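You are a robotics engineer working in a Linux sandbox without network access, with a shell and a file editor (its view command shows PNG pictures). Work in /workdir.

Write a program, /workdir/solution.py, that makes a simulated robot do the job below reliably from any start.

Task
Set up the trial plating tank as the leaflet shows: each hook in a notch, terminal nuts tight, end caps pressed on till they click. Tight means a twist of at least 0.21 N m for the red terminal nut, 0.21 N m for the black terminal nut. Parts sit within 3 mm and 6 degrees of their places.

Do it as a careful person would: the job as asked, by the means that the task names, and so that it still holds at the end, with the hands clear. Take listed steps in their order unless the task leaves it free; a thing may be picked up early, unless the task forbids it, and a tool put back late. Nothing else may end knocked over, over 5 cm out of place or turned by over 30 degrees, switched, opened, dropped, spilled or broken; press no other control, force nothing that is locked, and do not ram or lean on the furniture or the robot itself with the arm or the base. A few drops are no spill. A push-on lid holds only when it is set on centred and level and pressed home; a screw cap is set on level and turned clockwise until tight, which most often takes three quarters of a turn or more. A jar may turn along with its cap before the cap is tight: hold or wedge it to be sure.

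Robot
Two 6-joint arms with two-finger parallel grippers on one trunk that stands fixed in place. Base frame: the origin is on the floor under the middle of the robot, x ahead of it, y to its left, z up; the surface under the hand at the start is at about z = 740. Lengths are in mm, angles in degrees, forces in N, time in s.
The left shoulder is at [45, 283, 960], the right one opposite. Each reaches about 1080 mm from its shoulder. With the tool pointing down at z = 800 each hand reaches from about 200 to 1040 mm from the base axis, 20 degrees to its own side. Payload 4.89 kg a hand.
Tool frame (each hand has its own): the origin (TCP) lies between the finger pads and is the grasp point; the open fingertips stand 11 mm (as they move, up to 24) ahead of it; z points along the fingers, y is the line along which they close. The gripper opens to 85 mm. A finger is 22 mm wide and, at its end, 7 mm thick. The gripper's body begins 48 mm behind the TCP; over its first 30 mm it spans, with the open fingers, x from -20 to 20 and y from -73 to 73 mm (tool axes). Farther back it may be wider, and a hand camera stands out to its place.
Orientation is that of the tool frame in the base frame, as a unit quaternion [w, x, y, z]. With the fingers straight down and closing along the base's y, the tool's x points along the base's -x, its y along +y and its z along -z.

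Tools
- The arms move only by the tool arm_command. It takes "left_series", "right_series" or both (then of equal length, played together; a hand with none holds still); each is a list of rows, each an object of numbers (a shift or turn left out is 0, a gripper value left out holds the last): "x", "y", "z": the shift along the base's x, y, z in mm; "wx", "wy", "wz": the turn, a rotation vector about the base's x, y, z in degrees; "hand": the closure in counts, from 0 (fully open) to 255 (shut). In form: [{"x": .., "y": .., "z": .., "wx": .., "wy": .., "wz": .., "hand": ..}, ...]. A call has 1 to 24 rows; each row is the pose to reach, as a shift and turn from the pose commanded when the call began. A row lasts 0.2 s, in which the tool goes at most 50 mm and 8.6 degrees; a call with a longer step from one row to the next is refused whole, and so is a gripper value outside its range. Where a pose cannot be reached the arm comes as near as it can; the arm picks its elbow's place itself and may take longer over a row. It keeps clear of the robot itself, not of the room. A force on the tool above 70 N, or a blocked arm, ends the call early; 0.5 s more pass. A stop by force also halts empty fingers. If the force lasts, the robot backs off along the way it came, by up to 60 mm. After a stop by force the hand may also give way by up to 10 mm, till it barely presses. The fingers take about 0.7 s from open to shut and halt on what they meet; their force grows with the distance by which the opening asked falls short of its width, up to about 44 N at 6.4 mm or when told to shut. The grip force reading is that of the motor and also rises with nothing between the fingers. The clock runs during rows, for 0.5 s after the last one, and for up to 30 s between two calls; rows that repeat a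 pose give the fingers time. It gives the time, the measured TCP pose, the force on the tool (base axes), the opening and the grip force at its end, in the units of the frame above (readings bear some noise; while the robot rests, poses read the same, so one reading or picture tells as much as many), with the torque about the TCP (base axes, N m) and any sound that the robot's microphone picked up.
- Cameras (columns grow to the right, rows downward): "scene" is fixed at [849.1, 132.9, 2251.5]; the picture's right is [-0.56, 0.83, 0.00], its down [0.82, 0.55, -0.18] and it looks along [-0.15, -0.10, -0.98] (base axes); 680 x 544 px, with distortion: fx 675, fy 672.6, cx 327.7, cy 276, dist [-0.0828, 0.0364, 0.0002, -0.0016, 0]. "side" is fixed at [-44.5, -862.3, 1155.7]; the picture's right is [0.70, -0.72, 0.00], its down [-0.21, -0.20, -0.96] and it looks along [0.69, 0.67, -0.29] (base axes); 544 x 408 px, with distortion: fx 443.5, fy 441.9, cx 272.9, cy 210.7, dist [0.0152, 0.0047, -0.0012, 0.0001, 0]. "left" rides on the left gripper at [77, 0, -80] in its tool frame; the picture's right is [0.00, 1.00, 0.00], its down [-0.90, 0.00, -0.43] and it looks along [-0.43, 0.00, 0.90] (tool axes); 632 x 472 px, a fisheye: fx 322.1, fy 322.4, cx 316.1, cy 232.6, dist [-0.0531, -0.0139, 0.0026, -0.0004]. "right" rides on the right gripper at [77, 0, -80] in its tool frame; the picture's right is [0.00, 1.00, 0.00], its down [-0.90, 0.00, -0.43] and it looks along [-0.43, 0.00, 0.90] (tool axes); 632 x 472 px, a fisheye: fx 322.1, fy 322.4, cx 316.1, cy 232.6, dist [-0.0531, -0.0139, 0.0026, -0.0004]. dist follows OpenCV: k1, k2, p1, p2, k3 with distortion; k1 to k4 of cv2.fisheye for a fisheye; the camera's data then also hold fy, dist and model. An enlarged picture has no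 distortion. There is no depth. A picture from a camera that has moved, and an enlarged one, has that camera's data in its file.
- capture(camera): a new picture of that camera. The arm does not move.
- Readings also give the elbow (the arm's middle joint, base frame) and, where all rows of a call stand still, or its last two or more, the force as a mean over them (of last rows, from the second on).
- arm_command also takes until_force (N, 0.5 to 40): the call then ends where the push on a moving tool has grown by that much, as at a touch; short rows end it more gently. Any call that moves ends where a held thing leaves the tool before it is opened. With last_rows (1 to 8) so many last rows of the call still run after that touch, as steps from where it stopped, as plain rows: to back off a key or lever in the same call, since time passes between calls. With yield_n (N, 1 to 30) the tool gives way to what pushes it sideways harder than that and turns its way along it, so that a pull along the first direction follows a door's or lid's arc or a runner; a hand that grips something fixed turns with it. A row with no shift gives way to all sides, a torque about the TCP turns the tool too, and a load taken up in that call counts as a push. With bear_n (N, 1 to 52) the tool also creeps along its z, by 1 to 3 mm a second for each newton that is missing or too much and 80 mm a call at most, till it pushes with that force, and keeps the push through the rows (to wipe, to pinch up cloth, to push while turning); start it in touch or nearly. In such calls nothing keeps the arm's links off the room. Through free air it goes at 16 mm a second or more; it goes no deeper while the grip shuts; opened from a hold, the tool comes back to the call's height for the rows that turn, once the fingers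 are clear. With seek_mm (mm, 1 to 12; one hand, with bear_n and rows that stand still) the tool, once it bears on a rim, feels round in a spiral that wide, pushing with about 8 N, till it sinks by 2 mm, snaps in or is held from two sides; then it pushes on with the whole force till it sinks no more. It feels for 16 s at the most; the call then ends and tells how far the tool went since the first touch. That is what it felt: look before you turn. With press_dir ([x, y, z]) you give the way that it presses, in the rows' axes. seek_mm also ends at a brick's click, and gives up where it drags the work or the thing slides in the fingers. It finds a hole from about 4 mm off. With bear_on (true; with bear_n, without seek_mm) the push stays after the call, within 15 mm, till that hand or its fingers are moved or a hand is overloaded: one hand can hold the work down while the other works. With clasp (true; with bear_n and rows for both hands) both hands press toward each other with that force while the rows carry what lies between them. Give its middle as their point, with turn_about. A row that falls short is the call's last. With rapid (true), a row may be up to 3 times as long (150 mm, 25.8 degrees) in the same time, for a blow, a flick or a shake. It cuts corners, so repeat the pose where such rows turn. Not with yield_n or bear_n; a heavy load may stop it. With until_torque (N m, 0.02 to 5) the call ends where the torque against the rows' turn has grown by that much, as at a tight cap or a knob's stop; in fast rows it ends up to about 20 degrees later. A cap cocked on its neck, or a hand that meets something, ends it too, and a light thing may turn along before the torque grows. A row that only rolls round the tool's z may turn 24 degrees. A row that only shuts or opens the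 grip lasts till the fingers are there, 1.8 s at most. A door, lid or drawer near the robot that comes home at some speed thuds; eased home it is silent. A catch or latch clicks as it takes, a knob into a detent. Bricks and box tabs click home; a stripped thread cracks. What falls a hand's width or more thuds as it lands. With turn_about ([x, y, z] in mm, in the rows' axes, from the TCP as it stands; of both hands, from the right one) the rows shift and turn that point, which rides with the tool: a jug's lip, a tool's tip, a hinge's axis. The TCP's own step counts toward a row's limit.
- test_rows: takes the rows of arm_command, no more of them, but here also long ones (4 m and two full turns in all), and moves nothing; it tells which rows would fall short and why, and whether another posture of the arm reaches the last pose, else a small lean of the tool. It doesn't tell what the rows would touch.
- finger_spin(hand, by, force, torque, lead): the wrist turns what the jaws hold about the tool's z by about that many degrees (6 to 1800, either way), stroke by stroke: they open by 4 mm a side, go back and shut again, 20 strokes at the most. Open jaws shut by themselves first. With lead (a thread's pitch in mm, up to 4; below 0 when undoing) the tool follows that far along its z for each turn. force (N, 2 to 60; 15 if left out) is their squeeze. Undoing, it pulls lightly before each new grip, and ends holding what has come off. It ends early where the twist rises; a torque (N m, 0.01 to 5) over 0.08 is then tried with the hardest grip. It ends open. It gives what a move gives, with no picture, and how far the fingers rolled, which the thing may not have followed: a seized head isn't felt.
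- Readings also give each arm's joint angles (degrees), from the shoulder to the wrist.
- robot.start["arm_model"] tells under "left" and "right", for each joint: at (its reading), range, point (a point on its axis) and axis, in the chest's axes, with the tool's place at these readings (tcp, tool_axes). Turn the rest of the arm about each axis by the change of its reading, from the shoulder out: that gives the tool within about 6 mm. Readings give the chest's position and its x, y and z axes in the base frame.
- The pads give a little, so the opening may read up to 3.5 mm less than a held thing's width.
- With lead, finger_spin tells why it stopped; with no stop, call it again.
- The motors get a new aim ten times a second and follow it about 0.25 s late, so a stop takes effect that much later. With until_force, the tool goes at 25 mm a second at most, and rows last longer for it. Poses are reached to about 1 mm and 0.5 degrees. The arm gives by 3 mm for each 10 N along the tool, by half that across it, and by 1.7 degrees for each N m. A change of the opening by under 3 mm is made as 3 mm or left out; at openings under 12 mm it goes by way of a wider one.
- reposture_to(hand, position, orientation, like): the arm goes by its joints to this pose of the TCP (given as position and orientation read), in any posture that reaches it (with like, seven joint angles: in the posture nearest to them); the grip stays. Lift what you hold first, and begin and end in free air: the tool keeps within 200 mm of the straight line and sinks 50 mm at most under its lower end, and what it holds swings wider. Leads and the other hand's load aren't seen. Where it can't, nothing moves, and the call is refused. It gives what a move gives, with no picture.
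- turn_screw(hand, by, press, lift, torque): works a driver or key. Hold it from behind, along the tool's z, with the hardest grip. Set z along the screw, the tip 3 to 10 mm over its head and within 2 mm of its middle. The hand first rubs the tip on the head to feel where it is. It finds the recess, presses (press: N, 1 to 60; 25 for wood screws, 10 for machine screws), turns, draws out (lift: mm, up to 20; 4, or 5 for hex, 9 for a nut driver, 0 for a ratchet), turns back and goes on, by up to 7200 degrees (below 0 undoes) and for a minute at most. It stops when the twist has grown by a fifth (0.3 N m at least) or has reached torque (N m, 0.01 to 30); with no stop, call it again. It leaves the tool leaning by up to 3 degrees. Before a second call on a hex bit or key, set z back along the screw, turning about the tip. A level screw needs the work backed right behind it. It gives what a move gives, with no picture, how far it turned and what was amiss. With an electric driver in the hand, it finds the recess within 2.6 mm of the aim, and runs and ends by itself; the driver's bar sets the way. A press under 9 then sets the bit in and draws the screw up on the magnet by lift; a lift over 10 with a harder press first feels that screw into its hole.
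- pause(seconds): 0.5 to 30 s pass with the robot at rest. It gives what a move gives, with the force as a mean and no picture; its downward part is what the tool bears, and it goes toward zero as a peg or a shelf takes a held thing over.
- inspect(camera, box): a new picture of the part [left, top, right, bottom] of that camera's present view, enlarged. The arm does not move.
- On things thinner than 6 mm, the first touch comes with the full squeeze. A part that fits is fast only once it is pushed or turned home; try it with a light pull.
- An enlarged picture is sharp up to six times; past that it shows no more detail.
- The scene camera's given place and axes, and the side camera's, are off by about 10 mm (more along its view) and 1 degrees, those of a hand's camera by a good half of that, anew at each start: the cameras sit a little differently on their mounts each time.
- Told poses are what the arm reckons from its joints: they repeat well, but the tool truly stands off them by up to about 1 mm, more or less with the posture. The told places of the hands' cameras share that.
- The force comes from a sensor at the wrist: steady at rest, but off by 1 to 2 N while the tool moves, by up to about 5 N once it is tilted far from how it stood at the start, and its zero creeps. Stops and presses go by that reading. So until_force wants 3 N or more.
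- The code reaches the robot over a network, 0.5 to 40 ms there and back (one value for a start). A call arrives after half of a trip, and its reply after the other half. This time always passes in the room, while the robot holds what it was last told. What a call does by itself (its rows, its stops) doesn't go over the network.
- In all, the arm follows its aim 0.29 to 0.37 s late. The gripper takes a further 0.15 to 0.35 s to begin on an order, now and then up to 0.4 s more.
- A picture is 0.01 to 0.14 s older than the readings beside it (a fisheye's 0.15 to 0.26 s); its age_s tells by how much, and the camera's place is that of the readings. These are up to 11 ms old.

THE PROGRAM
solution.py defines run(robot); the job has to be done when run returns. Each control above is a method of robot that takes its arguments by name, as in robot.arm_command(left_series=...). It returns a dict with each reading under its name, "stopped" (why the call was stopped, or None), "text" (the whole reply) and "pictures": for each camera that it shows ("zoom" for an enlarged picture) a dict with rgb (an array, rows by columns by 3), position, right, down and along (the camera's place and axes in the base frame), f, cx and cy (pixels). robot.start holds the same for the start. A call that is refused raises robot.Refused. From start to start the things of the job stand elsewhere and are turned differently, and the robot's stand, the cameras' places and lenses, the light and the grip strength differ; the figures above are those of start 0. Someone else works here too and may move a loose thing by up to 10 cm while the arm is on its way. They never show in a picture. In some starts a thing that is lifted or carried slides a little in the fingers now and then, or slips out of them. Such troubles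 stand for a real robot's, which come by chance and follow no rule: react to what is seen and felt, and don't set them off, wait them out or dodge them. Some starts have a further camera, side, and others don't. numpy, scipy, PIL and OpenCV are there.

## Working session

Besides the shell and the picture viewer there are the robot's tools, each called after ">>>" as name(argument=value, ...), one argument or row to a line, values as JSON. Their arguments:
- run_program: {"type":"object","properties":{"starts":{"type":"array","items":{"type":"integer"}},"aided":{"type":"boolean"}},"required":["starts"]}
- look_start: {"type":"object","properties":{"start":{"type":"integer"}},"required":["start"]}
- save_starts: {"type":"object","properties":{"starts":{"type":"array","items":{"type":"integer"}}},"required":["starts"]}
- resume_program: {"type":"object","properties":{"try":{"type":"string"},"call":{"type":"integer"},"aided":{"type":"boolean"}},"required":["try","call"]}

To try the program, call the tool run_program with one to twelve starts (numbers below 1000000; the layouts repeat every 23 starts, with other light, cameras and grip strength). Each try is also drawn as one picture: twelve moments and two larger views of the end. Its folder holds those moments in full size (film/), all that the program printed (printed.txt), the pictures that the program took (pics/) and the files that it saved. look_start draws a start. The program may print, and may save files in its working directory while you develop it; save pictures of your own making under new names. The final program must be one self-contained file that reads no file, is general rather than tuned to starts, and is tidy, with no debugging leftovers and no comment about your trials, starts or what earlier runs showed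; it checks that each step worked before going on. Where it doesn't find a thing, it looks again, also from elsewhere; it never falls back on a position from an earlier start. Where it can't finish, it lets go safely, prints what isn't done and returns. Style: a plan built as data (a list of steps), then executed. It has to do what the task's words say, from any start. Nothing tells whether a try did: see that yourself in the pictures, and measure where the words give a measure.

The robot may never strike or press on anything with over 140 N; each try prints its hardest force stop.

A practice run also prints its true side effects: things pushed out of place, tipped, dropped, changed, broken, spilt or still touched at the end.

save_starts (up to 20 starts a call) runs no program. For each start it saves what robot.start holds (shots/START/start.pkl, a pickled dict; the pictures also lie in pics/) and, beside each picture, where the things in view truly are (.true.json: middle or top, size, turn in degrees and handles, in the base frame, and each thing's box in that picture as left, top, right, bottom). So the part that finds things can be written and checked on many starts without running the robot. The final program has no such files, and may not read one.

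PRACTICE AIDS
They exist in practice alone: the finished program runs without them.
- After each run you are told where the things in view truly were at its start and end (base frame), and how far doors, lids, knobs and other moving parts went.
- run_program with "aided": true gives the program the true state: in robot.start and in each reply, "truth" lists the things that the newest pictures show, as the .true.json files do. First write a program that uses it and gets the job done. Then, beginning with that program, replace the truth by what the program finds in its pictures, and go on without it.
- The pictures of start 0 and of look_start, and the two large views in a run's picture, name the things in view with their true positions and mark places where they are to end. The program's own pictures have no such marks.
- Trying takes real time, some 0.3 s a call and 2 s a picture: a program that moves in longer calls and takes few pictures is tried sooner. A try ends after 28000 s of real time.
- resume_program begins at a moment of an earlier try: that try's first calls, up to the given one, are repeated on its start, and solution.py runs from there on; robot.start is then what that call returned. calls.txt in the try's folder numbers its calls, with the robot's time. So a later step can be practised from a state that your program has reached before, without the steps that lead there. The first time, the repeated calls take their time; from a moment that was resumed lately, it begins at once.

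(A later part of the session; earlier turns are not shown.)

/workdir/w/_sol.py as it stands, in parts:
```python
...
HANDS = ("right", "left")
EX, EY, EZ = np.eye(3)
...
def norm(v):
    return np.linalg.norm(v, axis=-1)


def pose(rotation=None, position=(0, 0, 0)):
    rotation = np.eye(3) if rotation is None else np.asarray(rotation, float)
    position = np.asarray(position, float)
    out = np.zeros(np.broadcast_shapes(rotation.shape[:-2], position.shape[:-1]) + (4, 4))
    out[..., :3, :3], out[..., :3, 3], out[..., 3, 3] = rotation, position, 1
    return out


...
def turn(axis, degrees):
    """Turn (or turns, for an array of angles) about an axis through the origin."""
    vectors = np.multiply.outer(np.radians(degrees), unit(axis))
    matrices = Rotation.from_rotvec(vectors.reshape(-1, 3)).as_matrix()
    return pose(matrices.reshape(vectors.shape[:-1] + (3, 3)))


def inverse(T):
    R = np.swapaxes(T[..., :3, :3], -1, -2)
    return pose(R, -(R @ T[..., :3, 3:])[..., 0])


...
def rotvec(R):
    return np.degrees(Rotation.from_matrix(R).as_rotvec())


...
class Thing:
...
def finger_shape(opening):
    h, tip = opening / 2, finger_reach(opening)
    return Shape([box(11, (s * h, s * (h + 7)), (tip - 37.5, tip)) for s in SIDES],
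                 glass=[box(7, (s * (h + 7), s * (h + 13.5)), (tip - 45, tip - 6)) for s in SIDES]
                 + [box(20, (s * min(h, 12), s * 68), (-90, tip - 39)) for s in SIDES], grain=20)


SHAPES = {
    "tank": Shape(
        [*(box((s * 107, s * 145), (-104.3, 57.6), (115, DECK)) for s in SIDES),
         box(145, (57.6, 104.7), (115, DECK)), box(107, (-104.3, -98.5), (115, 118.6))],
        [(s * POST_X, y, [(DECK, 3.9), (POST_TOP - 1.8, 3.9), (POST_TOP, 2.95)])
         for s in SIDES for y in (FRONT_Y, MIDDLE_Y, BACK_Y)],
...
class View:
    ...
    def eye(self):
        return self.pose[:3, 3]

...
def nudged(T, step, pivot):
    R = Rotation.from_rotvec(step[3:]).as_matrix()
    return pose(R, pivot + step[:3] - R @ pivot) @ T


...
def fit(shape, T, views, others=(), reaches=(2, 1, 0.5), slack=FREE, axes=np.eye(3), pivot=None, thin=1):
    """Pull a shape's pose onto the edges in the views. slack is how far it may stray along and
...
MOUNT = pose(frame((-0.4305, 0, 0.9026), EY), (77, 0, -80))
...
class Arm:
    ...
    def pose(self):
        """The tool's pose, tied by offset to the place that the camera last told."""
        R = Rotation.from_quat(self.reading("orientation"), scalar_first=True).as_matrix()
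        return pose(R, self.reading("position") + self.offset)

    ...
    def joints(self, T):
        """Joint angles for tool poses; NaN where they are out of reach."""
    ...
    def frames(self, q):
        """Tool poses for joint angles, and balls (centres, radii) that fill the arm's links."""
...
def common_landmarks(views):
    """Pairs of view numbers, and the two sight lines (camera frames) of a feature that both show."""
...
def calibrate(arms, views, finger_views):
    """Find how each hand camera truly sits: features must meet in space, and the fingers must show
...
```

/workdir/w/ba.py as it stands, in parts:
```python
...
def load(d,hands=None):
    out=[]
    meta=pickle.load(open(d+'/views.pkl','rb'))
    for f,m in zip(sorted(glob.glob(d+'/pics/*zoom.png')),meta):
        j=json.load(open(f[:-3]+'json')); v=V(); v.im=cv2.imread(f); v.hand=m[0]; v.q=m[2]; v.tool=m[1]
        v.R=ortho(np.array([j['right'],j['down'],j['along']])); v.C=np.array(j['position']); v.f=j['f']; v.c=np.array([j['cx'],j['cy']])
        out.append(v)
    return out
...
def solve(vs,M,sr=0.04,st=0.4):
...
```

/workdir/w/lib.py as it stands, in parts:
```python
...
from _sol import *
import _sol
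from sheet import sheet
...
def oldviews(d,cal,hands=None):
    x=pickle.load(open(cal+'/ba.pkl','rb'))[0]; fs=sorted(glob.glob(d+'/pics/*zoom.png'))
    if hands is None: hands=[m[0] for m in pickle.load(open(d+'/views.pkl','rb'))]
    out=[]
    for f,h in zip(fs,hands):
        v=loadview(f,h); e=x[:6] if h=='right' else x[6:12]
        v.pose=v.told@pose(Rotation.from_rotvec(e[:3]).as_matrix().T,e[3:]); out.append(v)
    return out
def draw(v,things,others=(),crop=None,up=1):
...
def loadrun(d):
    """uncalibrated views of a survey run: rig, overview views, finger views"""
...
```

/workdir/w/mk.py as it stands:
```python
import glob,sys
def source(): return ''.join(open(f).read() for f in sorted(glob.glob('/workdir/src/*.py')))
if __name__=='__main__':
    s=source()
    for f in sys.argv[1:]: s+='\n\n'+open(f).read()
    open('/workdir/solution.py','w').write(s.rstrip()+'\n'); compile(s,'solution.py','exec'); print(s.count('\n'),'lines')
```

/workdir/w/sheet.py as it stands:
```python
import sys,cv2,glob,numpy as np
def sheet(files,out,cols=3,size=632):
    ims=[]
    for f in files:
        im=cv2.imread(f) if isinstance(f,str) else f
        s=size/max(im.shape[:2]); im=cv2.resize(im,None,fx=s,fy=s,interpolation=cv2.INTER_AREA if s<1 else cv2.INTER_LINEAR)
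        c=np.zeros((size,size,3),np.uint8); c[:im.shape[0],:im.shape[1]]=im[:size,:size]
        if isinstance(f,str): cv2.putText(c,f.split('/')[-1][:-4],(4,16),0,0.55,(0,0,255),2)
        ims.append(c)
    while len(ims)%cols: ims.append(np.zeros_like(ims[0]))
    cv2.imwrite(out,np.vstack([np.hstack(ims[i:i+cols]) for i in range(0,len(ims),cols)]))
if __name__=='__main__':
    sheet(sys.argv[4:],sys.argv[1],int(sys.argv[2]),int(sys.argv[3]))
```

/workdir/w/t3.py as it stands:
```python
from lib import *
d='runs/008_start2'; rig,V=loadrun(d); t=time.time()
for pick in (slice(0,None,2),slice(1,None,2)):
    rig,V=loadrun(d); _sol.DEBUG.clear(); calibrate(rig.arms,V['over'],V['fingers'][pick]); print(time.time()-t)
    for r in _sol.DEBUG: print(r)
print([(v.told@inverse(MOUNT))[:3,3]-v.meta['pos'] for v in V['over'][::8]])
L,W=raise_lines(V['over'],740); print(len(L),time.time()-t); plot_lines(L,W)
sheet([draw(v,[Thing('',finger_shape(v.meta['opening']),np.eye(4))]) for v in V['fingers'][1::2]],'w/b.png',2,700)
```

View /workdir/w/a.png

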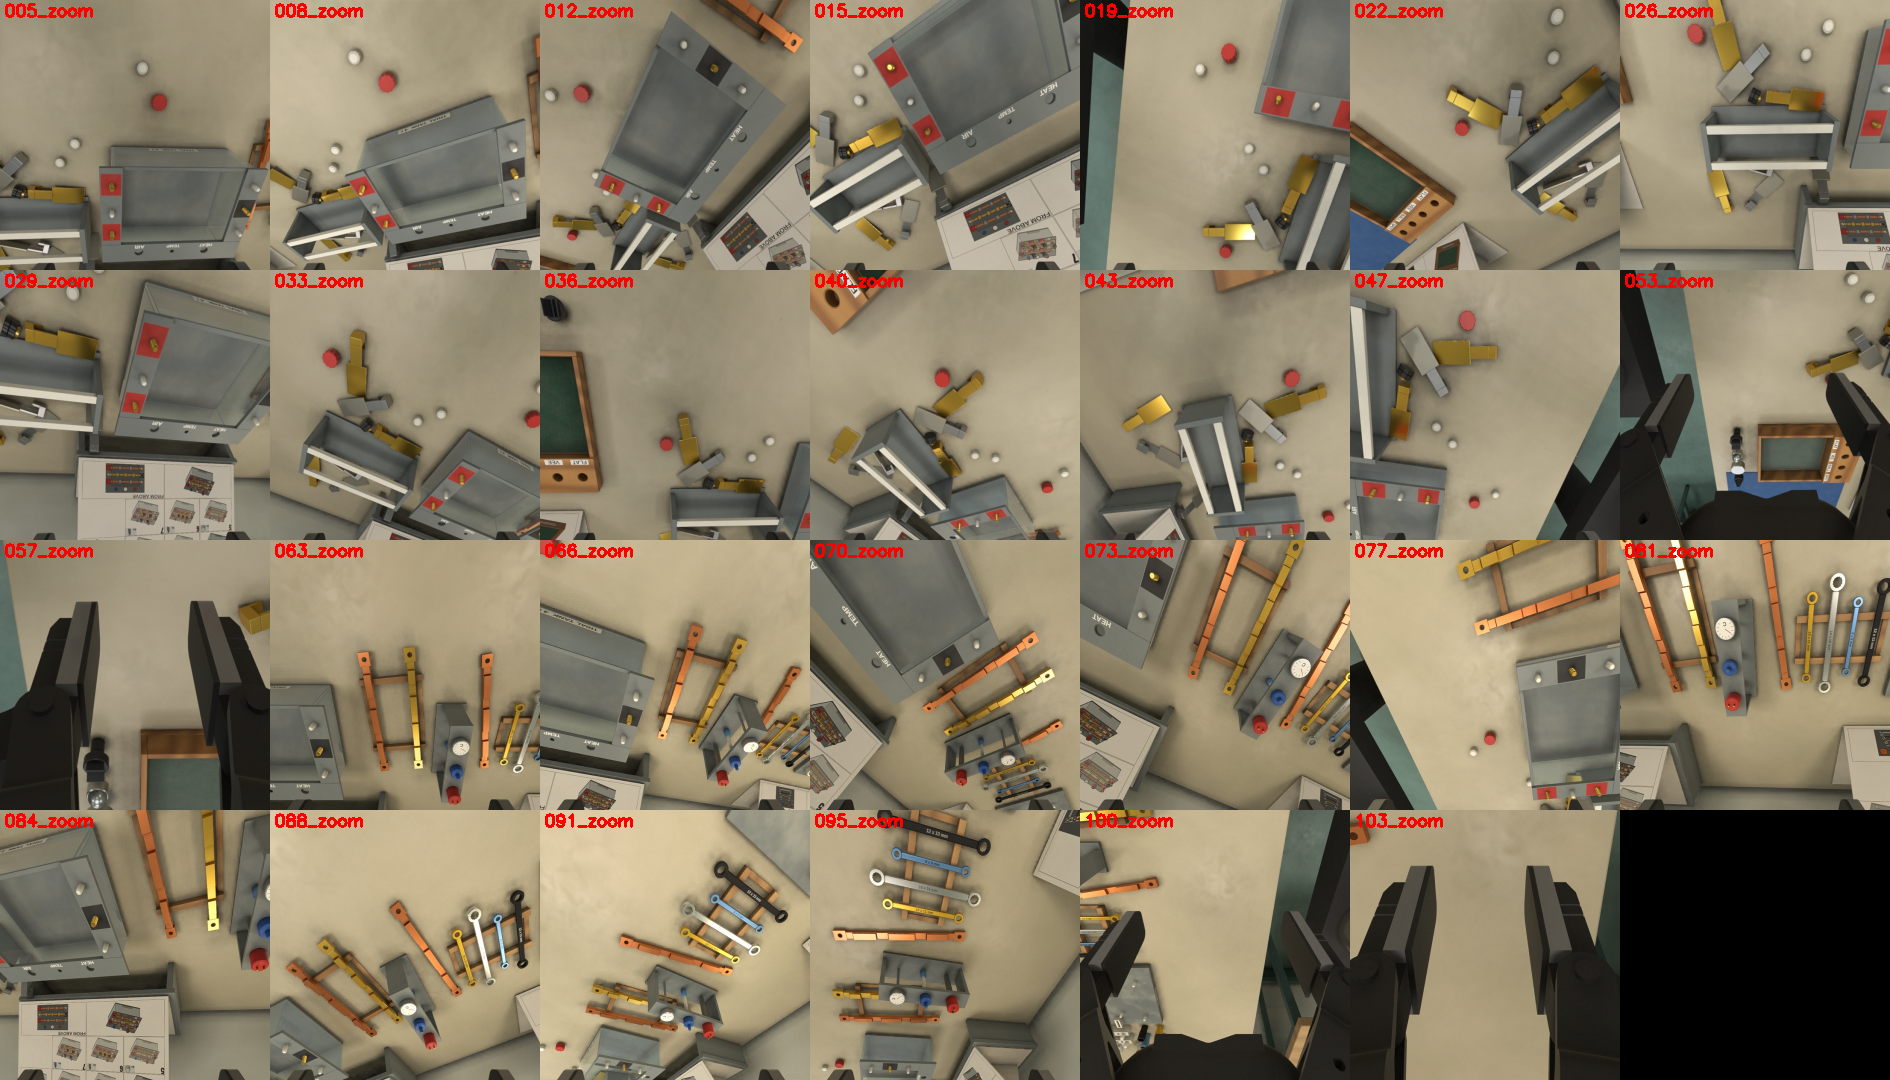

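View /workdir/w/b.png

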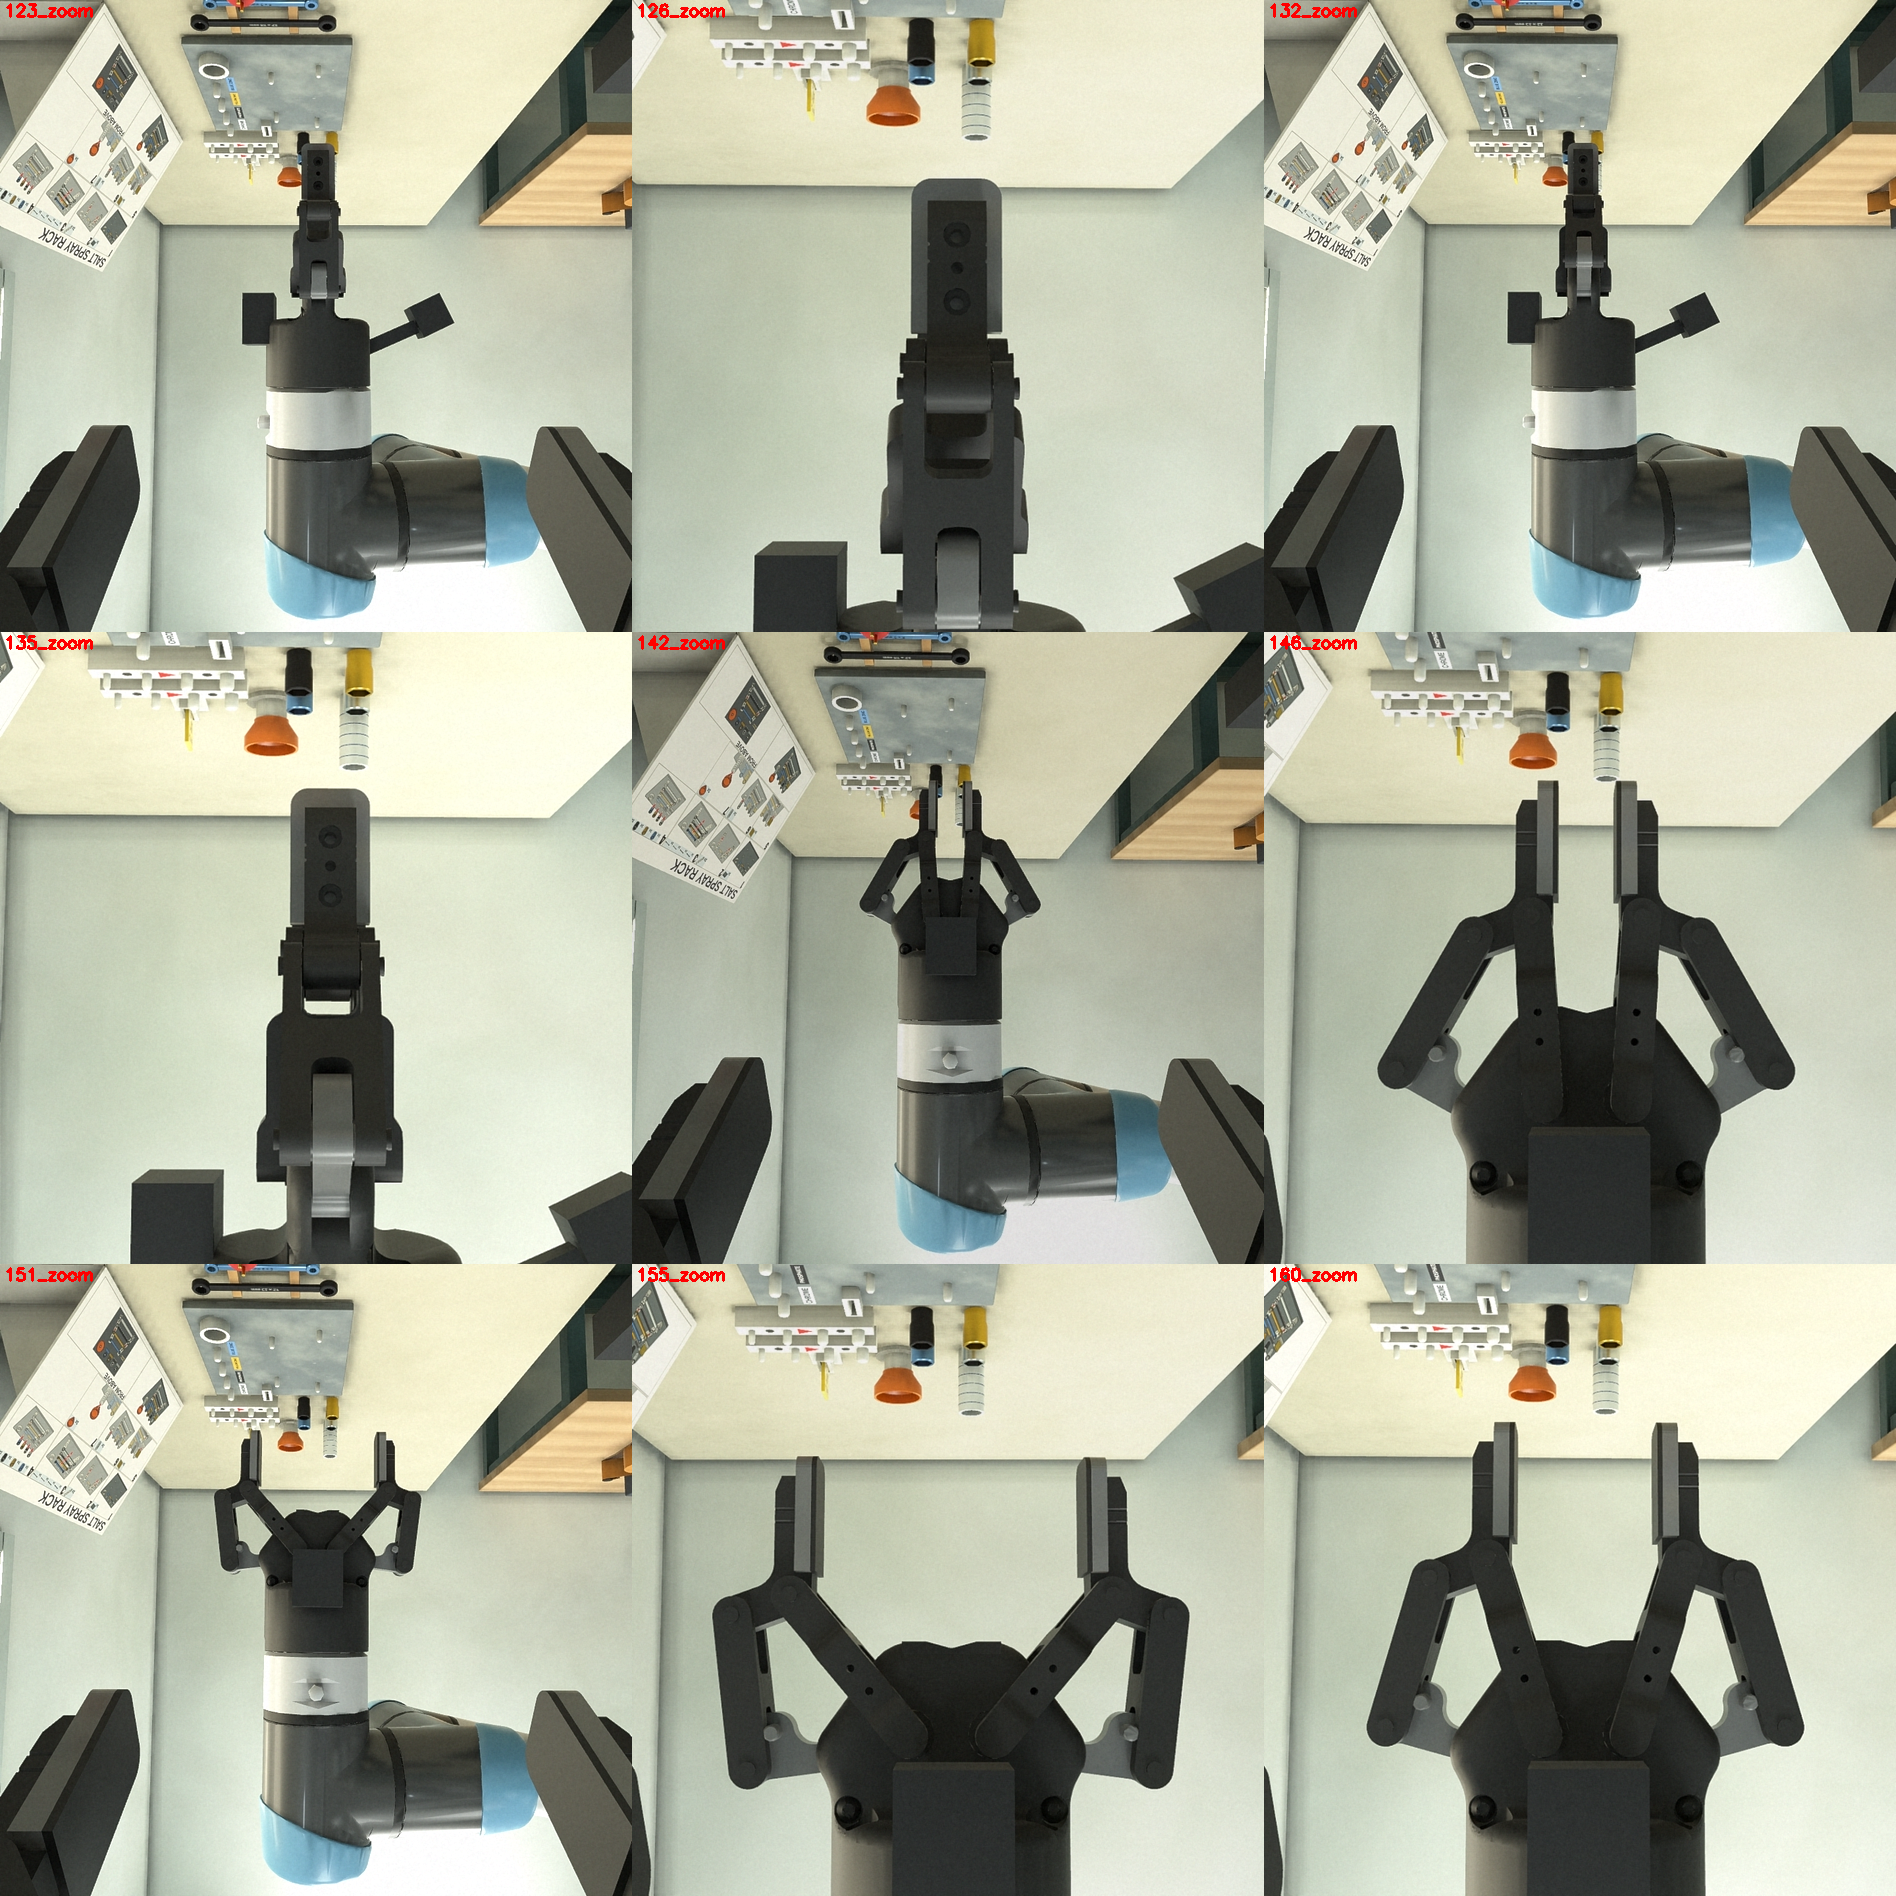

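```bash
cd /workdir && sed -i 's/^import _sol$/import _sol as sol/' w/lib.py && sed -i 's/_sol\./sol./g' w/t3.py && rm -f w/a.png w/b.png && python3 w/t3.py
```

```text
6.511375427246094
(array([ 2.31, -3.23,  2.8 , -0.01,  0.01,  0.  ]), array([-2.87, -0.92,  0.04]), array([ 0.78, -0.51,  0.37]), 0.39068362356529307)
(array([-2.14,  1.47,  4.51, -0.  , -0.  ,  0.  ]), array([-2.87, -0.92,  0.04]), array([-0.51, -0.42,  0.36]), 0.37214757886426425)
(array([ 1.57, -2.75,  2.44, -0.01,  0.01,  0.  , -1.66,  1.87,  4.17,  0.  , -0.  ,  0.  , -2.48, -0.83, -0.21]), np.float64(0.3292964908543007), 4758)
12.98420238494873
(array([ 2.31, -3.23,  2.8 , -0.01,  0.01,  0.  ]), array([-2.87, -0.92,  0.04]), array([ 0.27, -0.42, -0.3 ]), 0.48972637200885694)
(array([-2.14,  1.47,  4.51, -0.  , -0.  ,  0.  ]), array([-2.87, -0.92,  0.04]), array([ 0.45, -0.4 , -1.06]), 0.4498458585487603)
(array([ 2.06, -2.83,  3.08, -0.01,  0.01,  0.  , -2.58,  1.88,  5.54,  0.  ,  0.  ,  0.  , -2.75, -1.08,  0.26]), np.float64(0.32490285570450433), 4758)
[array([-0.66, -0.42, -0.34]), array([-0.89, -0.49, -0.59]), array([-0.1 , -0.35,  0.14])]
2144 29.0148766040802
```

```bash
cd /workdir && cat > w/t3.py <<'E'
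from lib import *
d='runs/008_start2'; rig,V=loadrun(d); t=time.time()
calibrate(rig.arms,V['over'],V['fingers'][1::2]); ims=[]
for v in V['fingers']:
    v.blinds=[]; v.pose=rig.arms[v.hand=='left'].mount; S=finger_shape(v.meta['opening']); T,ta=fit(S,np.eye(4),[v],reaches=(1.2,.8,.4,.2),slack=(3,3,3,.01,.01,.01)); print(v.meta['opening'],T[:3,3],ta)
    ims.append(draw(v,[Thing('',S,T)],up=2,crop=1))
sheet([ims[1],ims[2]],'w/b.png',2,900)
for h in HANDS:
    vs=[v for v in V['over'] if v.hand==h]
    T,ta=fit(SHAPES['tank'],pose(turn(EZ,-90)[:3,:3],(662,-75,740)),vs,reaches=(3,2,1,.5)); print(h,T[:3,3],rotvec(T[:3,:3]),ta[:,0])
    for v in vs:
        U,ta=fit(SHAPES['tank'],T,[v],reaches=(1,.5,.5),slack=(3,3,.01,.01,.01,.01))
        if ta[0,1]>150: print('   ',U[:2,3]-T[:2,3],ta)
E
python3 w/t3.py
```

```text
85.2 [ 0.59 -0.12  0.63] [[ 0.53 66.  ]]
30.5 [ 0.05 -0.04 -0.07] [[ 0.66 73.  ]]
85.2 [-1.05 -0.03  1.38] [[ 0.5 66. ]]
29.5 [-0.05  0.02 -0.16] [[ 0.59 75.  ]]
right [661.09 -75.88 739.52] [ -0.17  -0.04 -90.35] [0.69 0.63 0.62 0.71 0.51 0.   0.63 0.69 0.59 0.43 0.52 0.56 0.63]
    [-0.01  0.2 ] [[   0.7 1156. ]]
    [-0.31 -0.38] [[   0.71 1200.  ]]
    [ 0.14 -0.45] [[   0.68 1140.  ]]
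    [-0.08  0.08] [[  0.71 788.  ]]
    [-0.04  0.73] [[  0.62 340.  ]]
    [-0.05  0.46] [[  0.77 321.  ]]
    [ 0.13 -0.19] [[  0.73 966.  ]]
    [-0.71 -0.36] [[  0.71 776.  ]]
    [1.05 0.5 ] [[  0.62 565.  ]]
    [0.38 0.82] [[  0.64 431.  ]]
    [0.34 0.22] [[  0.65 542.  ]]
left [661.76 -75.98 739.03] [  0.08  -0.14 -90.3 ] [0.74 0.7  0.73 0.6  0.64 0.   0.58 0.58 0.28 0.32]
    [-0.04  0.15] [[  0.75 536.  ]]
    [0.11 0.02] [[  0.71 609.  ]]
    [-0.06  0.02] [[  0.73 631.  ]]
    [-0.1  -0.13] [[  0.64 376.  ]]
    [-0.1  -0.27] [[  0.66 908.  ]]
    [ 0.31 -0.72] [[  0.75 770.  ]]
    [0.13 0.74] [[  0.63 373.  ]]
    [-1.72  3.95] [[  0.6 520. ]]
    [-0.22  3.55] [[  0.61 458.  ]]
```

```bash
cd /workdir && cat > w/t4.py <<'E'
from lib import *
for d in sys.argv[1:]:
    rig,V=loadrun(d); views=V['over']
    if 'pos' not in views[0].meta:
        for v,m in zip(views,pickle.load(open(d+'/views.pkl','rb'))): v.meta['pos']=m[1][0]
    pairs,sights=common_landmarks(views); told=np.array([v.told for v in views]); whose=np.array([HANDS.index(v.hand) for v in views]); n=len(views)
    tool=told@inverse(MOUNT); off=tool[:,:3,3]-[v.meta['pos'] for v in views]
    JJ=[]
    for T,w in zip(tool,whose):
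        a=rig.arms[w]; a.limits[:,4]=(1,179); q=a.joints(T); F=a.frames(q+np.eye(6)*0.01)[0]; JJ.append(np.c_[F[:,:3,3]-T[:3,3],np.radians(rotvec(F[:,:3,:3]@T[:3,:3].T))]/0.01)
    JJ=np.array(JJ); print(d,len(pairs))
    for name,sb,sq,sk,sv,sr,sf in (('plain',0,0,0,0,0,0),('bias',1,0,0,0,0,0),('joints',0,.1,0,0,0,0),('k',0,0,2,0,0,0),('bias+joints',1,.1,0,0,0,0),('f',0,0,0,0,0,.01),('views',0,0,0,.5,0,0),('viewrot',0,0,0,0,.001,0),('views+rot',0,0,0,.5,.001,0)):
        sp=np.r_[np.tile([6]*3+[.015]*3,2),[sb]*3,[sq]*12,sk,sf,sf,np.tile([sv]*3+[sr]*3,n)]; act=np.nonzero(sp)[0]
        def misses(x):
            M=np.array([nudged(MOUNT,x[k:k+6],np.array([0,0,20.])) for k in (0,6)]); e=np.einsum('nj,njk->nk',x[15:27].reshape(2,6)[whose],JJ)+x[30:].reshape(-1,6)
            T=pose(Rotation.from_rotvec(e[:,3:]).as_matrix()@tool[:,:3,:3],tool[:,:3,3]+e[:,:3]+np.outer(whose-.5,x[12:15])+x[27]*off)@M[whose]; T=T[pairs]
            s=sights.copy(); s[...,2]*=1+x[28:30][whose][pairs]
            rays,base=(T[...,:3,:3]@s[...,None])[...,0],T[:,1,:3,3]-T[:,0,:3,3]; nn=np.cross(rays,base[:,None]); return 520*(nn[:,0]*rays[:,1]).sum(1)/norm(nn.reshape(-1,6))
        x=np.zeros(len(sp))
        for sc in (8,4,2,1,.6,.4,.4,.4,.4):
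            m=misses(x); J=np.stack([(misses(x+np.diag(sp)[k]*1e-3)-m)/1e-3 for k in act],1); w=1/(1+(m/sc)**2)**2/max(sc,.5)**2
            x[act]-=sp[act]*np.linalg.solve(J.T@(J*w[:,None])+np.eye(len(act)),J.T@(w*m)+x[act]/sp[act])
        print('  %-12s %.3f'%(name,np.median(abs(misses(x)))),x[0:3],x[6:9],x[12:30][sp[12:30]>0]*(100 if sf else 1), (x[30:].reshape(-1,6).std(0)*[1,1,1,57,57,57] if sv+sr else ''))
E
python3 w/t4.py runs/008_start2 runs/006_start1 runs/006_start17
```

```text
runs/008_start2 4758
  plain        0.445 [ 2.08 -1.95  2.77] [-0.94  3.91  6.19] [] 
  bias         0.314 [ 2.3  -3.31  2.79] [-2.18  1.47  4.44] [-2.87 -0.92  0.02] 
  joints       0.219 [ 1.53 -2.46  2.88] [-1.56  2.03  4.54] [ 0.14  0.06 -0.06  0.13  0.07  0.   -0.01 -0.05 -0.01 -0.17 -0.03 -0.  ] 
  k            0.400 [ 2.26 -2.14  3.  ] [-2.09  2.69  6.31] [-1.37] 
  bias+joints  0.218 [ 1.52 -2.46  2.88] [-1.6   2.07  4.51] [ 0.57 -0.18 -0.34  0.1   0.07 -0.05  0.15  0.07  0.    0.02 -0.06 -0.01 -0.18 -0.03 -0.  ] 
  f            0.445 [ 2.34 -1.87  2.37] [-1.56  3.93  8.42] [ 0.13 -0.59] 
  views        0.199 [ 1.53 -1.9   3.11] [-1.1   2.46  4.89] [] [0.45 0.44 0.35 0.   0.   0.  ]
  viewrot      0.207 [ 1.66 -1.7   2.95] [-1.17  2.64  4.85] [] [0.   0.   0.   0.06 0.07 0.03]
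  views+rot    0.193 [ 1.6  -1.96  3.06] [-1.36  2.35  4.71] [] [0.31 0.3  0.27 0.03 0.03 0.02]
runs/006_start1 3424
  plain        0.289 [ 2.1  -3.46 -3.55] [ 1.37 -0.33 -8.96] [] 
  bias         0.259 [ 2.36 -3.44 -3.62] [ 2.82  0.11 -7.84] [ 1.52 -0.3   0.79] 
  joints       0.223 [ 2.3  -3.65 -3.56] [ 2.36 -0.05 -8.17] [ 0.03 -0.03  0.05  0.02  0.01 -0.01 -0.02  0.03 -0.05  0.06 -0.    0.  ] 
  k            0.264 [ 2.37 -3.1  -3.48] [ 1.71  0.63 -8.78] [-1.15] 
  bias+joints  0.223 [ 2.23 -3.69 -3.57] [ 2.26  0.15 -8.16] [ 0.18 -0.74 -0.61 -0.   -0.01  0.05  0.03  0.01 -0.01 -0.03  0.01 -0.05  0.05  0.    0.  ] 
  f            0.286 [ 2.35 -3.64 -4.25] [  2.06  -0.46 -10.77] [0.19 0.56] 
  views        0.200 [ 2.81 -3.57 -3.7 ] [ 1.92  0.24 -8.37] [] [0.25 0.27 0.15 0.   0.   0.  ]
  viewrot      0.203 [ 2.66 -3.41 -3.96] [ 1.84 -0.02 -8.34] [] [0.   0.   0.   0.03 0.03 0.02]
  views+rot    0.195 [ 2.72 -3.41 -3.89] [ 1.9   0.24 -8.3 ] [] [0.15 0.18 0.12 0.02 0.02 0.01]
runs/006_start17 3222
  plain        0.234 [ 4.22 -3.92  3.59] [ 2.13 -4.14 -0.7 ] [] 
  bias         0.178 [ 5.24 -2.63  3.35] [ 2.   -3.79 -0.87] [ 1.32  0.62 -1.17] 
  joints       0.165 [ 5.4  -2.69  3.29] [ 1.9  -3.58 -0.83] [ 0.08 -0.02 -0.04 -0.07  0.02  0.   -0.08  0.    0.07  0.07  0.01 -0.  ] 
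  k            0.192 [ 4.37 -3.42  3.3 ] [ 1.71 -4.35 -0.85] [-0.72] 
  bias+joints  0.164 [ 5.24 -2.89  3.32] [ 1.79 -3.43 -0.84] [ 0.61 -0.86 -0.23  0.02 -0.01 -0.02 -0.05  0.02  0.   -0.07 -0.    0.09  0.07  0.01 -0.  ] 
  f            0.233 [ 4.32 -3.94  3.25] [ 1.91 -4.14 -0.3 ] [ 0.1  -0.12] 
  views        0.138 [ 5.07 -3.37  2.78] [ 1.85 -3.91 -0.3 ] [] [0.18 0.19 0.2  0.   0.   0.  ]
  viewrot      0.139 [ 4.8  -3.91  2.77] [ 2.02 -4.14 -0.22] [] [0.   0.   0.   0.03 0.02 0.02]
  views+rot    0.134 [ 4.87 -3.57  2.78] [ 1.97 -4.12 -0.37] [] [0.13 0.13 0.16 0.01 0.01 0.01]
```

View /workdir/w/b.png

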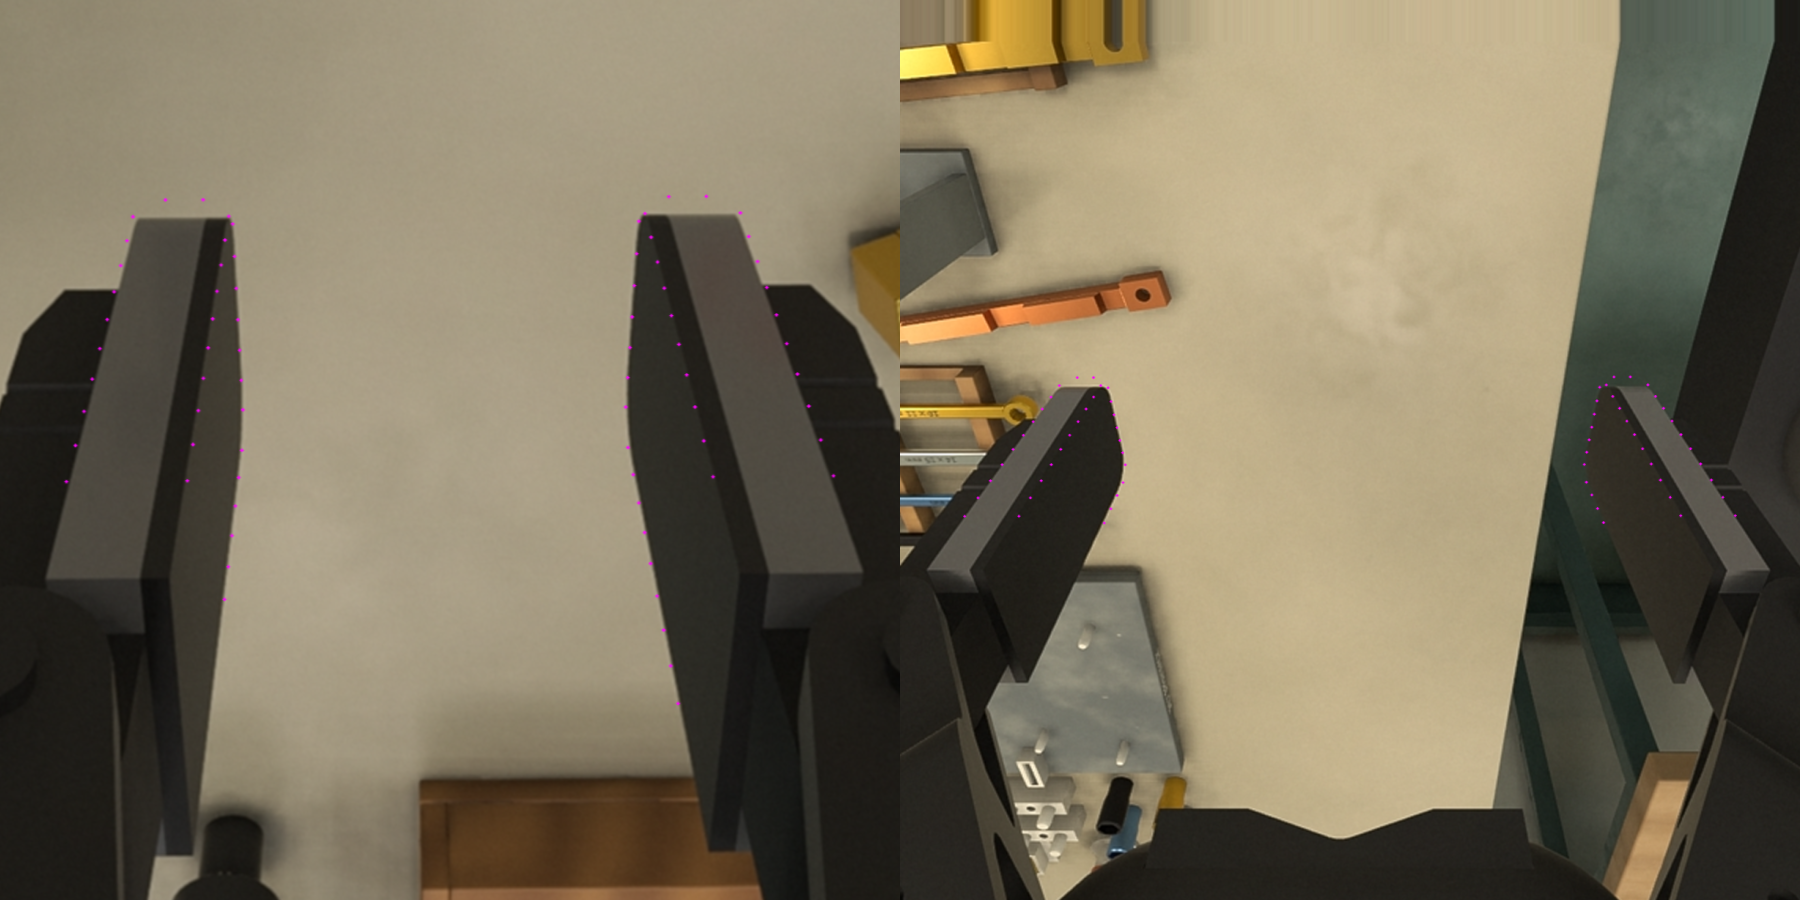

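```bash
cd /workdir && sed -i "s/for name,sb,sq,sk,sv,sr,sf in .*/for name,sb,sq,sk,sv,sr,sf in (('joints',0,.07,0,0,0,0),('joints+k',0,.07,2,0,0,0),('K joints',0,.07,0,0,0,0),('K all',.5,.07,0,.1,0,0)):/; s/        x=np.zeros(len(sp))/        x=np.zeros(len(sp)); x[27]=-(name[0]=='K')/" w/t4.py && python3 w/t4.py runs/008_start2 runs/006_start{0,1,6,17} | cut -c1-170
```

```text
runs/008_start2 4758
  joints       0.220 [ 1.57 -2.48  2.89] [-1.55  2.    4.54] [ 0.13  0.06 -0.06  0.13  0.07  0.   -0.   -0.06  0.01 -0.15 -0.03 -0.  ] 
  joints+k     0.202 [ 1.93 -2.54  3.17] [-1.62  1.87  4.91] [ 0.11  0.06 -0.03  0.13  0.07  0.   -0.02 -0.08  0.04 -0.12 -0.04 -0.   -0.6 ] 
  K joints     0.213 [ 2.16 -2.59  3.35] [-1.7   1.78  5.16] [ 0.09  0.07 -0.02  0.13  0.08  0.   -0.04 -0.08  0.05 -0.1  -0.05 -0.  ] 
  K all        0.195 [ 1.77 -2.41  3.32] [-1.8   1.92  5.05] [ 0.25  0.12  0.38  0.07  0.05 -0.04  0.1   0.07  0.   -0.   -0.06  0.05 -0.1  -0.05 -0.  ] [0.04 0.04 0.03 0
runs/006_start0 2587
  joints       0.250 [-5.25 -3.5   4.58] [ 4.03 -0.23 -6.26] [ 0.05 -0.06  0.01 -0.03  0.1  -0.   -0.03  0.02  0.    0.02 -0.05 -0.  ] 
  joints+k     0.248 [-5.1  -3.36  4.45] [ 3.89 -0.16 -6.26] [ 0.03 -0.04  0.02  0.    0.06 -0.   -0.02  0.01 -0.02  0.   -0.03 -0.   -0.51] 
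  K joints     0.249 [-4.97 -3.25  4.35] [ 3.71 -0.15 -6.31] [ 0.01 -0.03  0.03  0.03  0.02 -0.   -0.    0.01 -0.04 -0.01 -0.01 -0.  ] 
  K all        0.229 [-4.89 -3.31  4.53] [ 3.65 -0.26 -6.44] [ 0.01 -0.14  0.29 -0.   -0.02  0.02  0.02  0.03 -0.   -0.    0.03 -0.04 -0.   -0.02 -0.  ] [0.04 0.03 0.03 0
runs/006_start1 3424
  joints       0.225 [ 2.29 -3.64 -3.57] [ 2.35 -0.07 -8.11] [ 0.03 -0.03  0.04  0.01  0.01 -0.   -0.02  0.02 -0.05  0.06 -0.    0.  ] 
  joints+k     0.210 [ 2.4  -3.41 -3.56] [ 2.19  0.33 -8.2 ] [-0.   -0.02  0.01 -0.02  0.   -0.   -0.   -0.02 -0.03  0.06 -0.    0.   -0.64] 
  K joints     0.215 [ 2.48 -3.25 -3.55] [ 2.09  0.6  -8.23] [-0.02 -0.02 -0.01 -0.03  0.   -0.    0.   -0.04 -0.02  0.06 -0.    0.  ] 
  K all        0.203 [ 2.41 -3.29 -3.57] [ 2.11  0.56 -8.23] [-0.06  0.04 -0.09 -0.02 -0.01 -0.   -0.02 -0.   -0.    0.   -0.04 -0.04  0.04  0.    0.  ] [0.03 0.03 0.02 0
runs/006_start6 2336
  joints       0.470 [-0.46 -0.3   2.49] [ 1.02 -2.79 -5.48] [-0.02  0.01 -0.05 -0.06  0.03 -0.    0.02  0.03  0.03  0.01  0.02 -0.  ] 
  joints+k     0.462 [-0.38 -0.46  2.42] [ 0.82 -2.84 -5.3 ] [-0.05  0.02 -0.02 -0.05  0.05 -0.    0.03  0.02  0.02 -0.01  0.01 -0.   -0.75] 
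  K joints     0.462 [-0.37 -0.5   2.4 ] [ 0.75 -2.86 -5.23] [-0.07  0.03 -0.   -0.04  0.06 -0.    0.03  0.01  0.02 -0.02  0.01 -0.  ] 
  K all        0.457 [-0.41 -0.58  2.38] [ 0.79 -2.9  -5.3 ] [-0.23  0.05 -0.05 -0.05  0.02 -0.   -0.04  0.06 -0.    0.02  0.01  0.02 -0.02  0.   -0.  ] [0.03 0.02 0.02 0
runs/006_start17 3222
  joints       0.168 [ 5.37 -2.75  3.3 ] [ 1.93 -3.65 -0.83] [ 0.07 -0.03 -0.03 -0.06  0.02  0.   -0.08  0.01  0.05  0.06  0.01 -0.  ] 
  joints+k     0.163 [ 5.05 -2.94  3.27] [ 1.76 -3.91 -0.87] [ 0.06 -0.05  0.01 -0.04  0.02  0.   -0.04  0.01  0.01  0.01 -0.01 -0.   -0.44] 
  K joints     0.173 [ 4.61 -3.14  3.2 ] [ 1.52 -4.23 -0.91] [ 0.05 -0.06  0.06 -0.    0.03  0.    0.    0.   -0.05 -0.05 -0.02 -0.  ] 
  K all        0.144 [ 4.64 -3.04  3.07] [ 2.01 -3.84 -0.64] [ 0.13 -0.34  0.02  0.03 -0.04  0.04 -0.01  0.03  0.   -0.01 -0.   -0.03 -0.05 -0.01 -0.  ] [0.05 0.04 0.03 0
```

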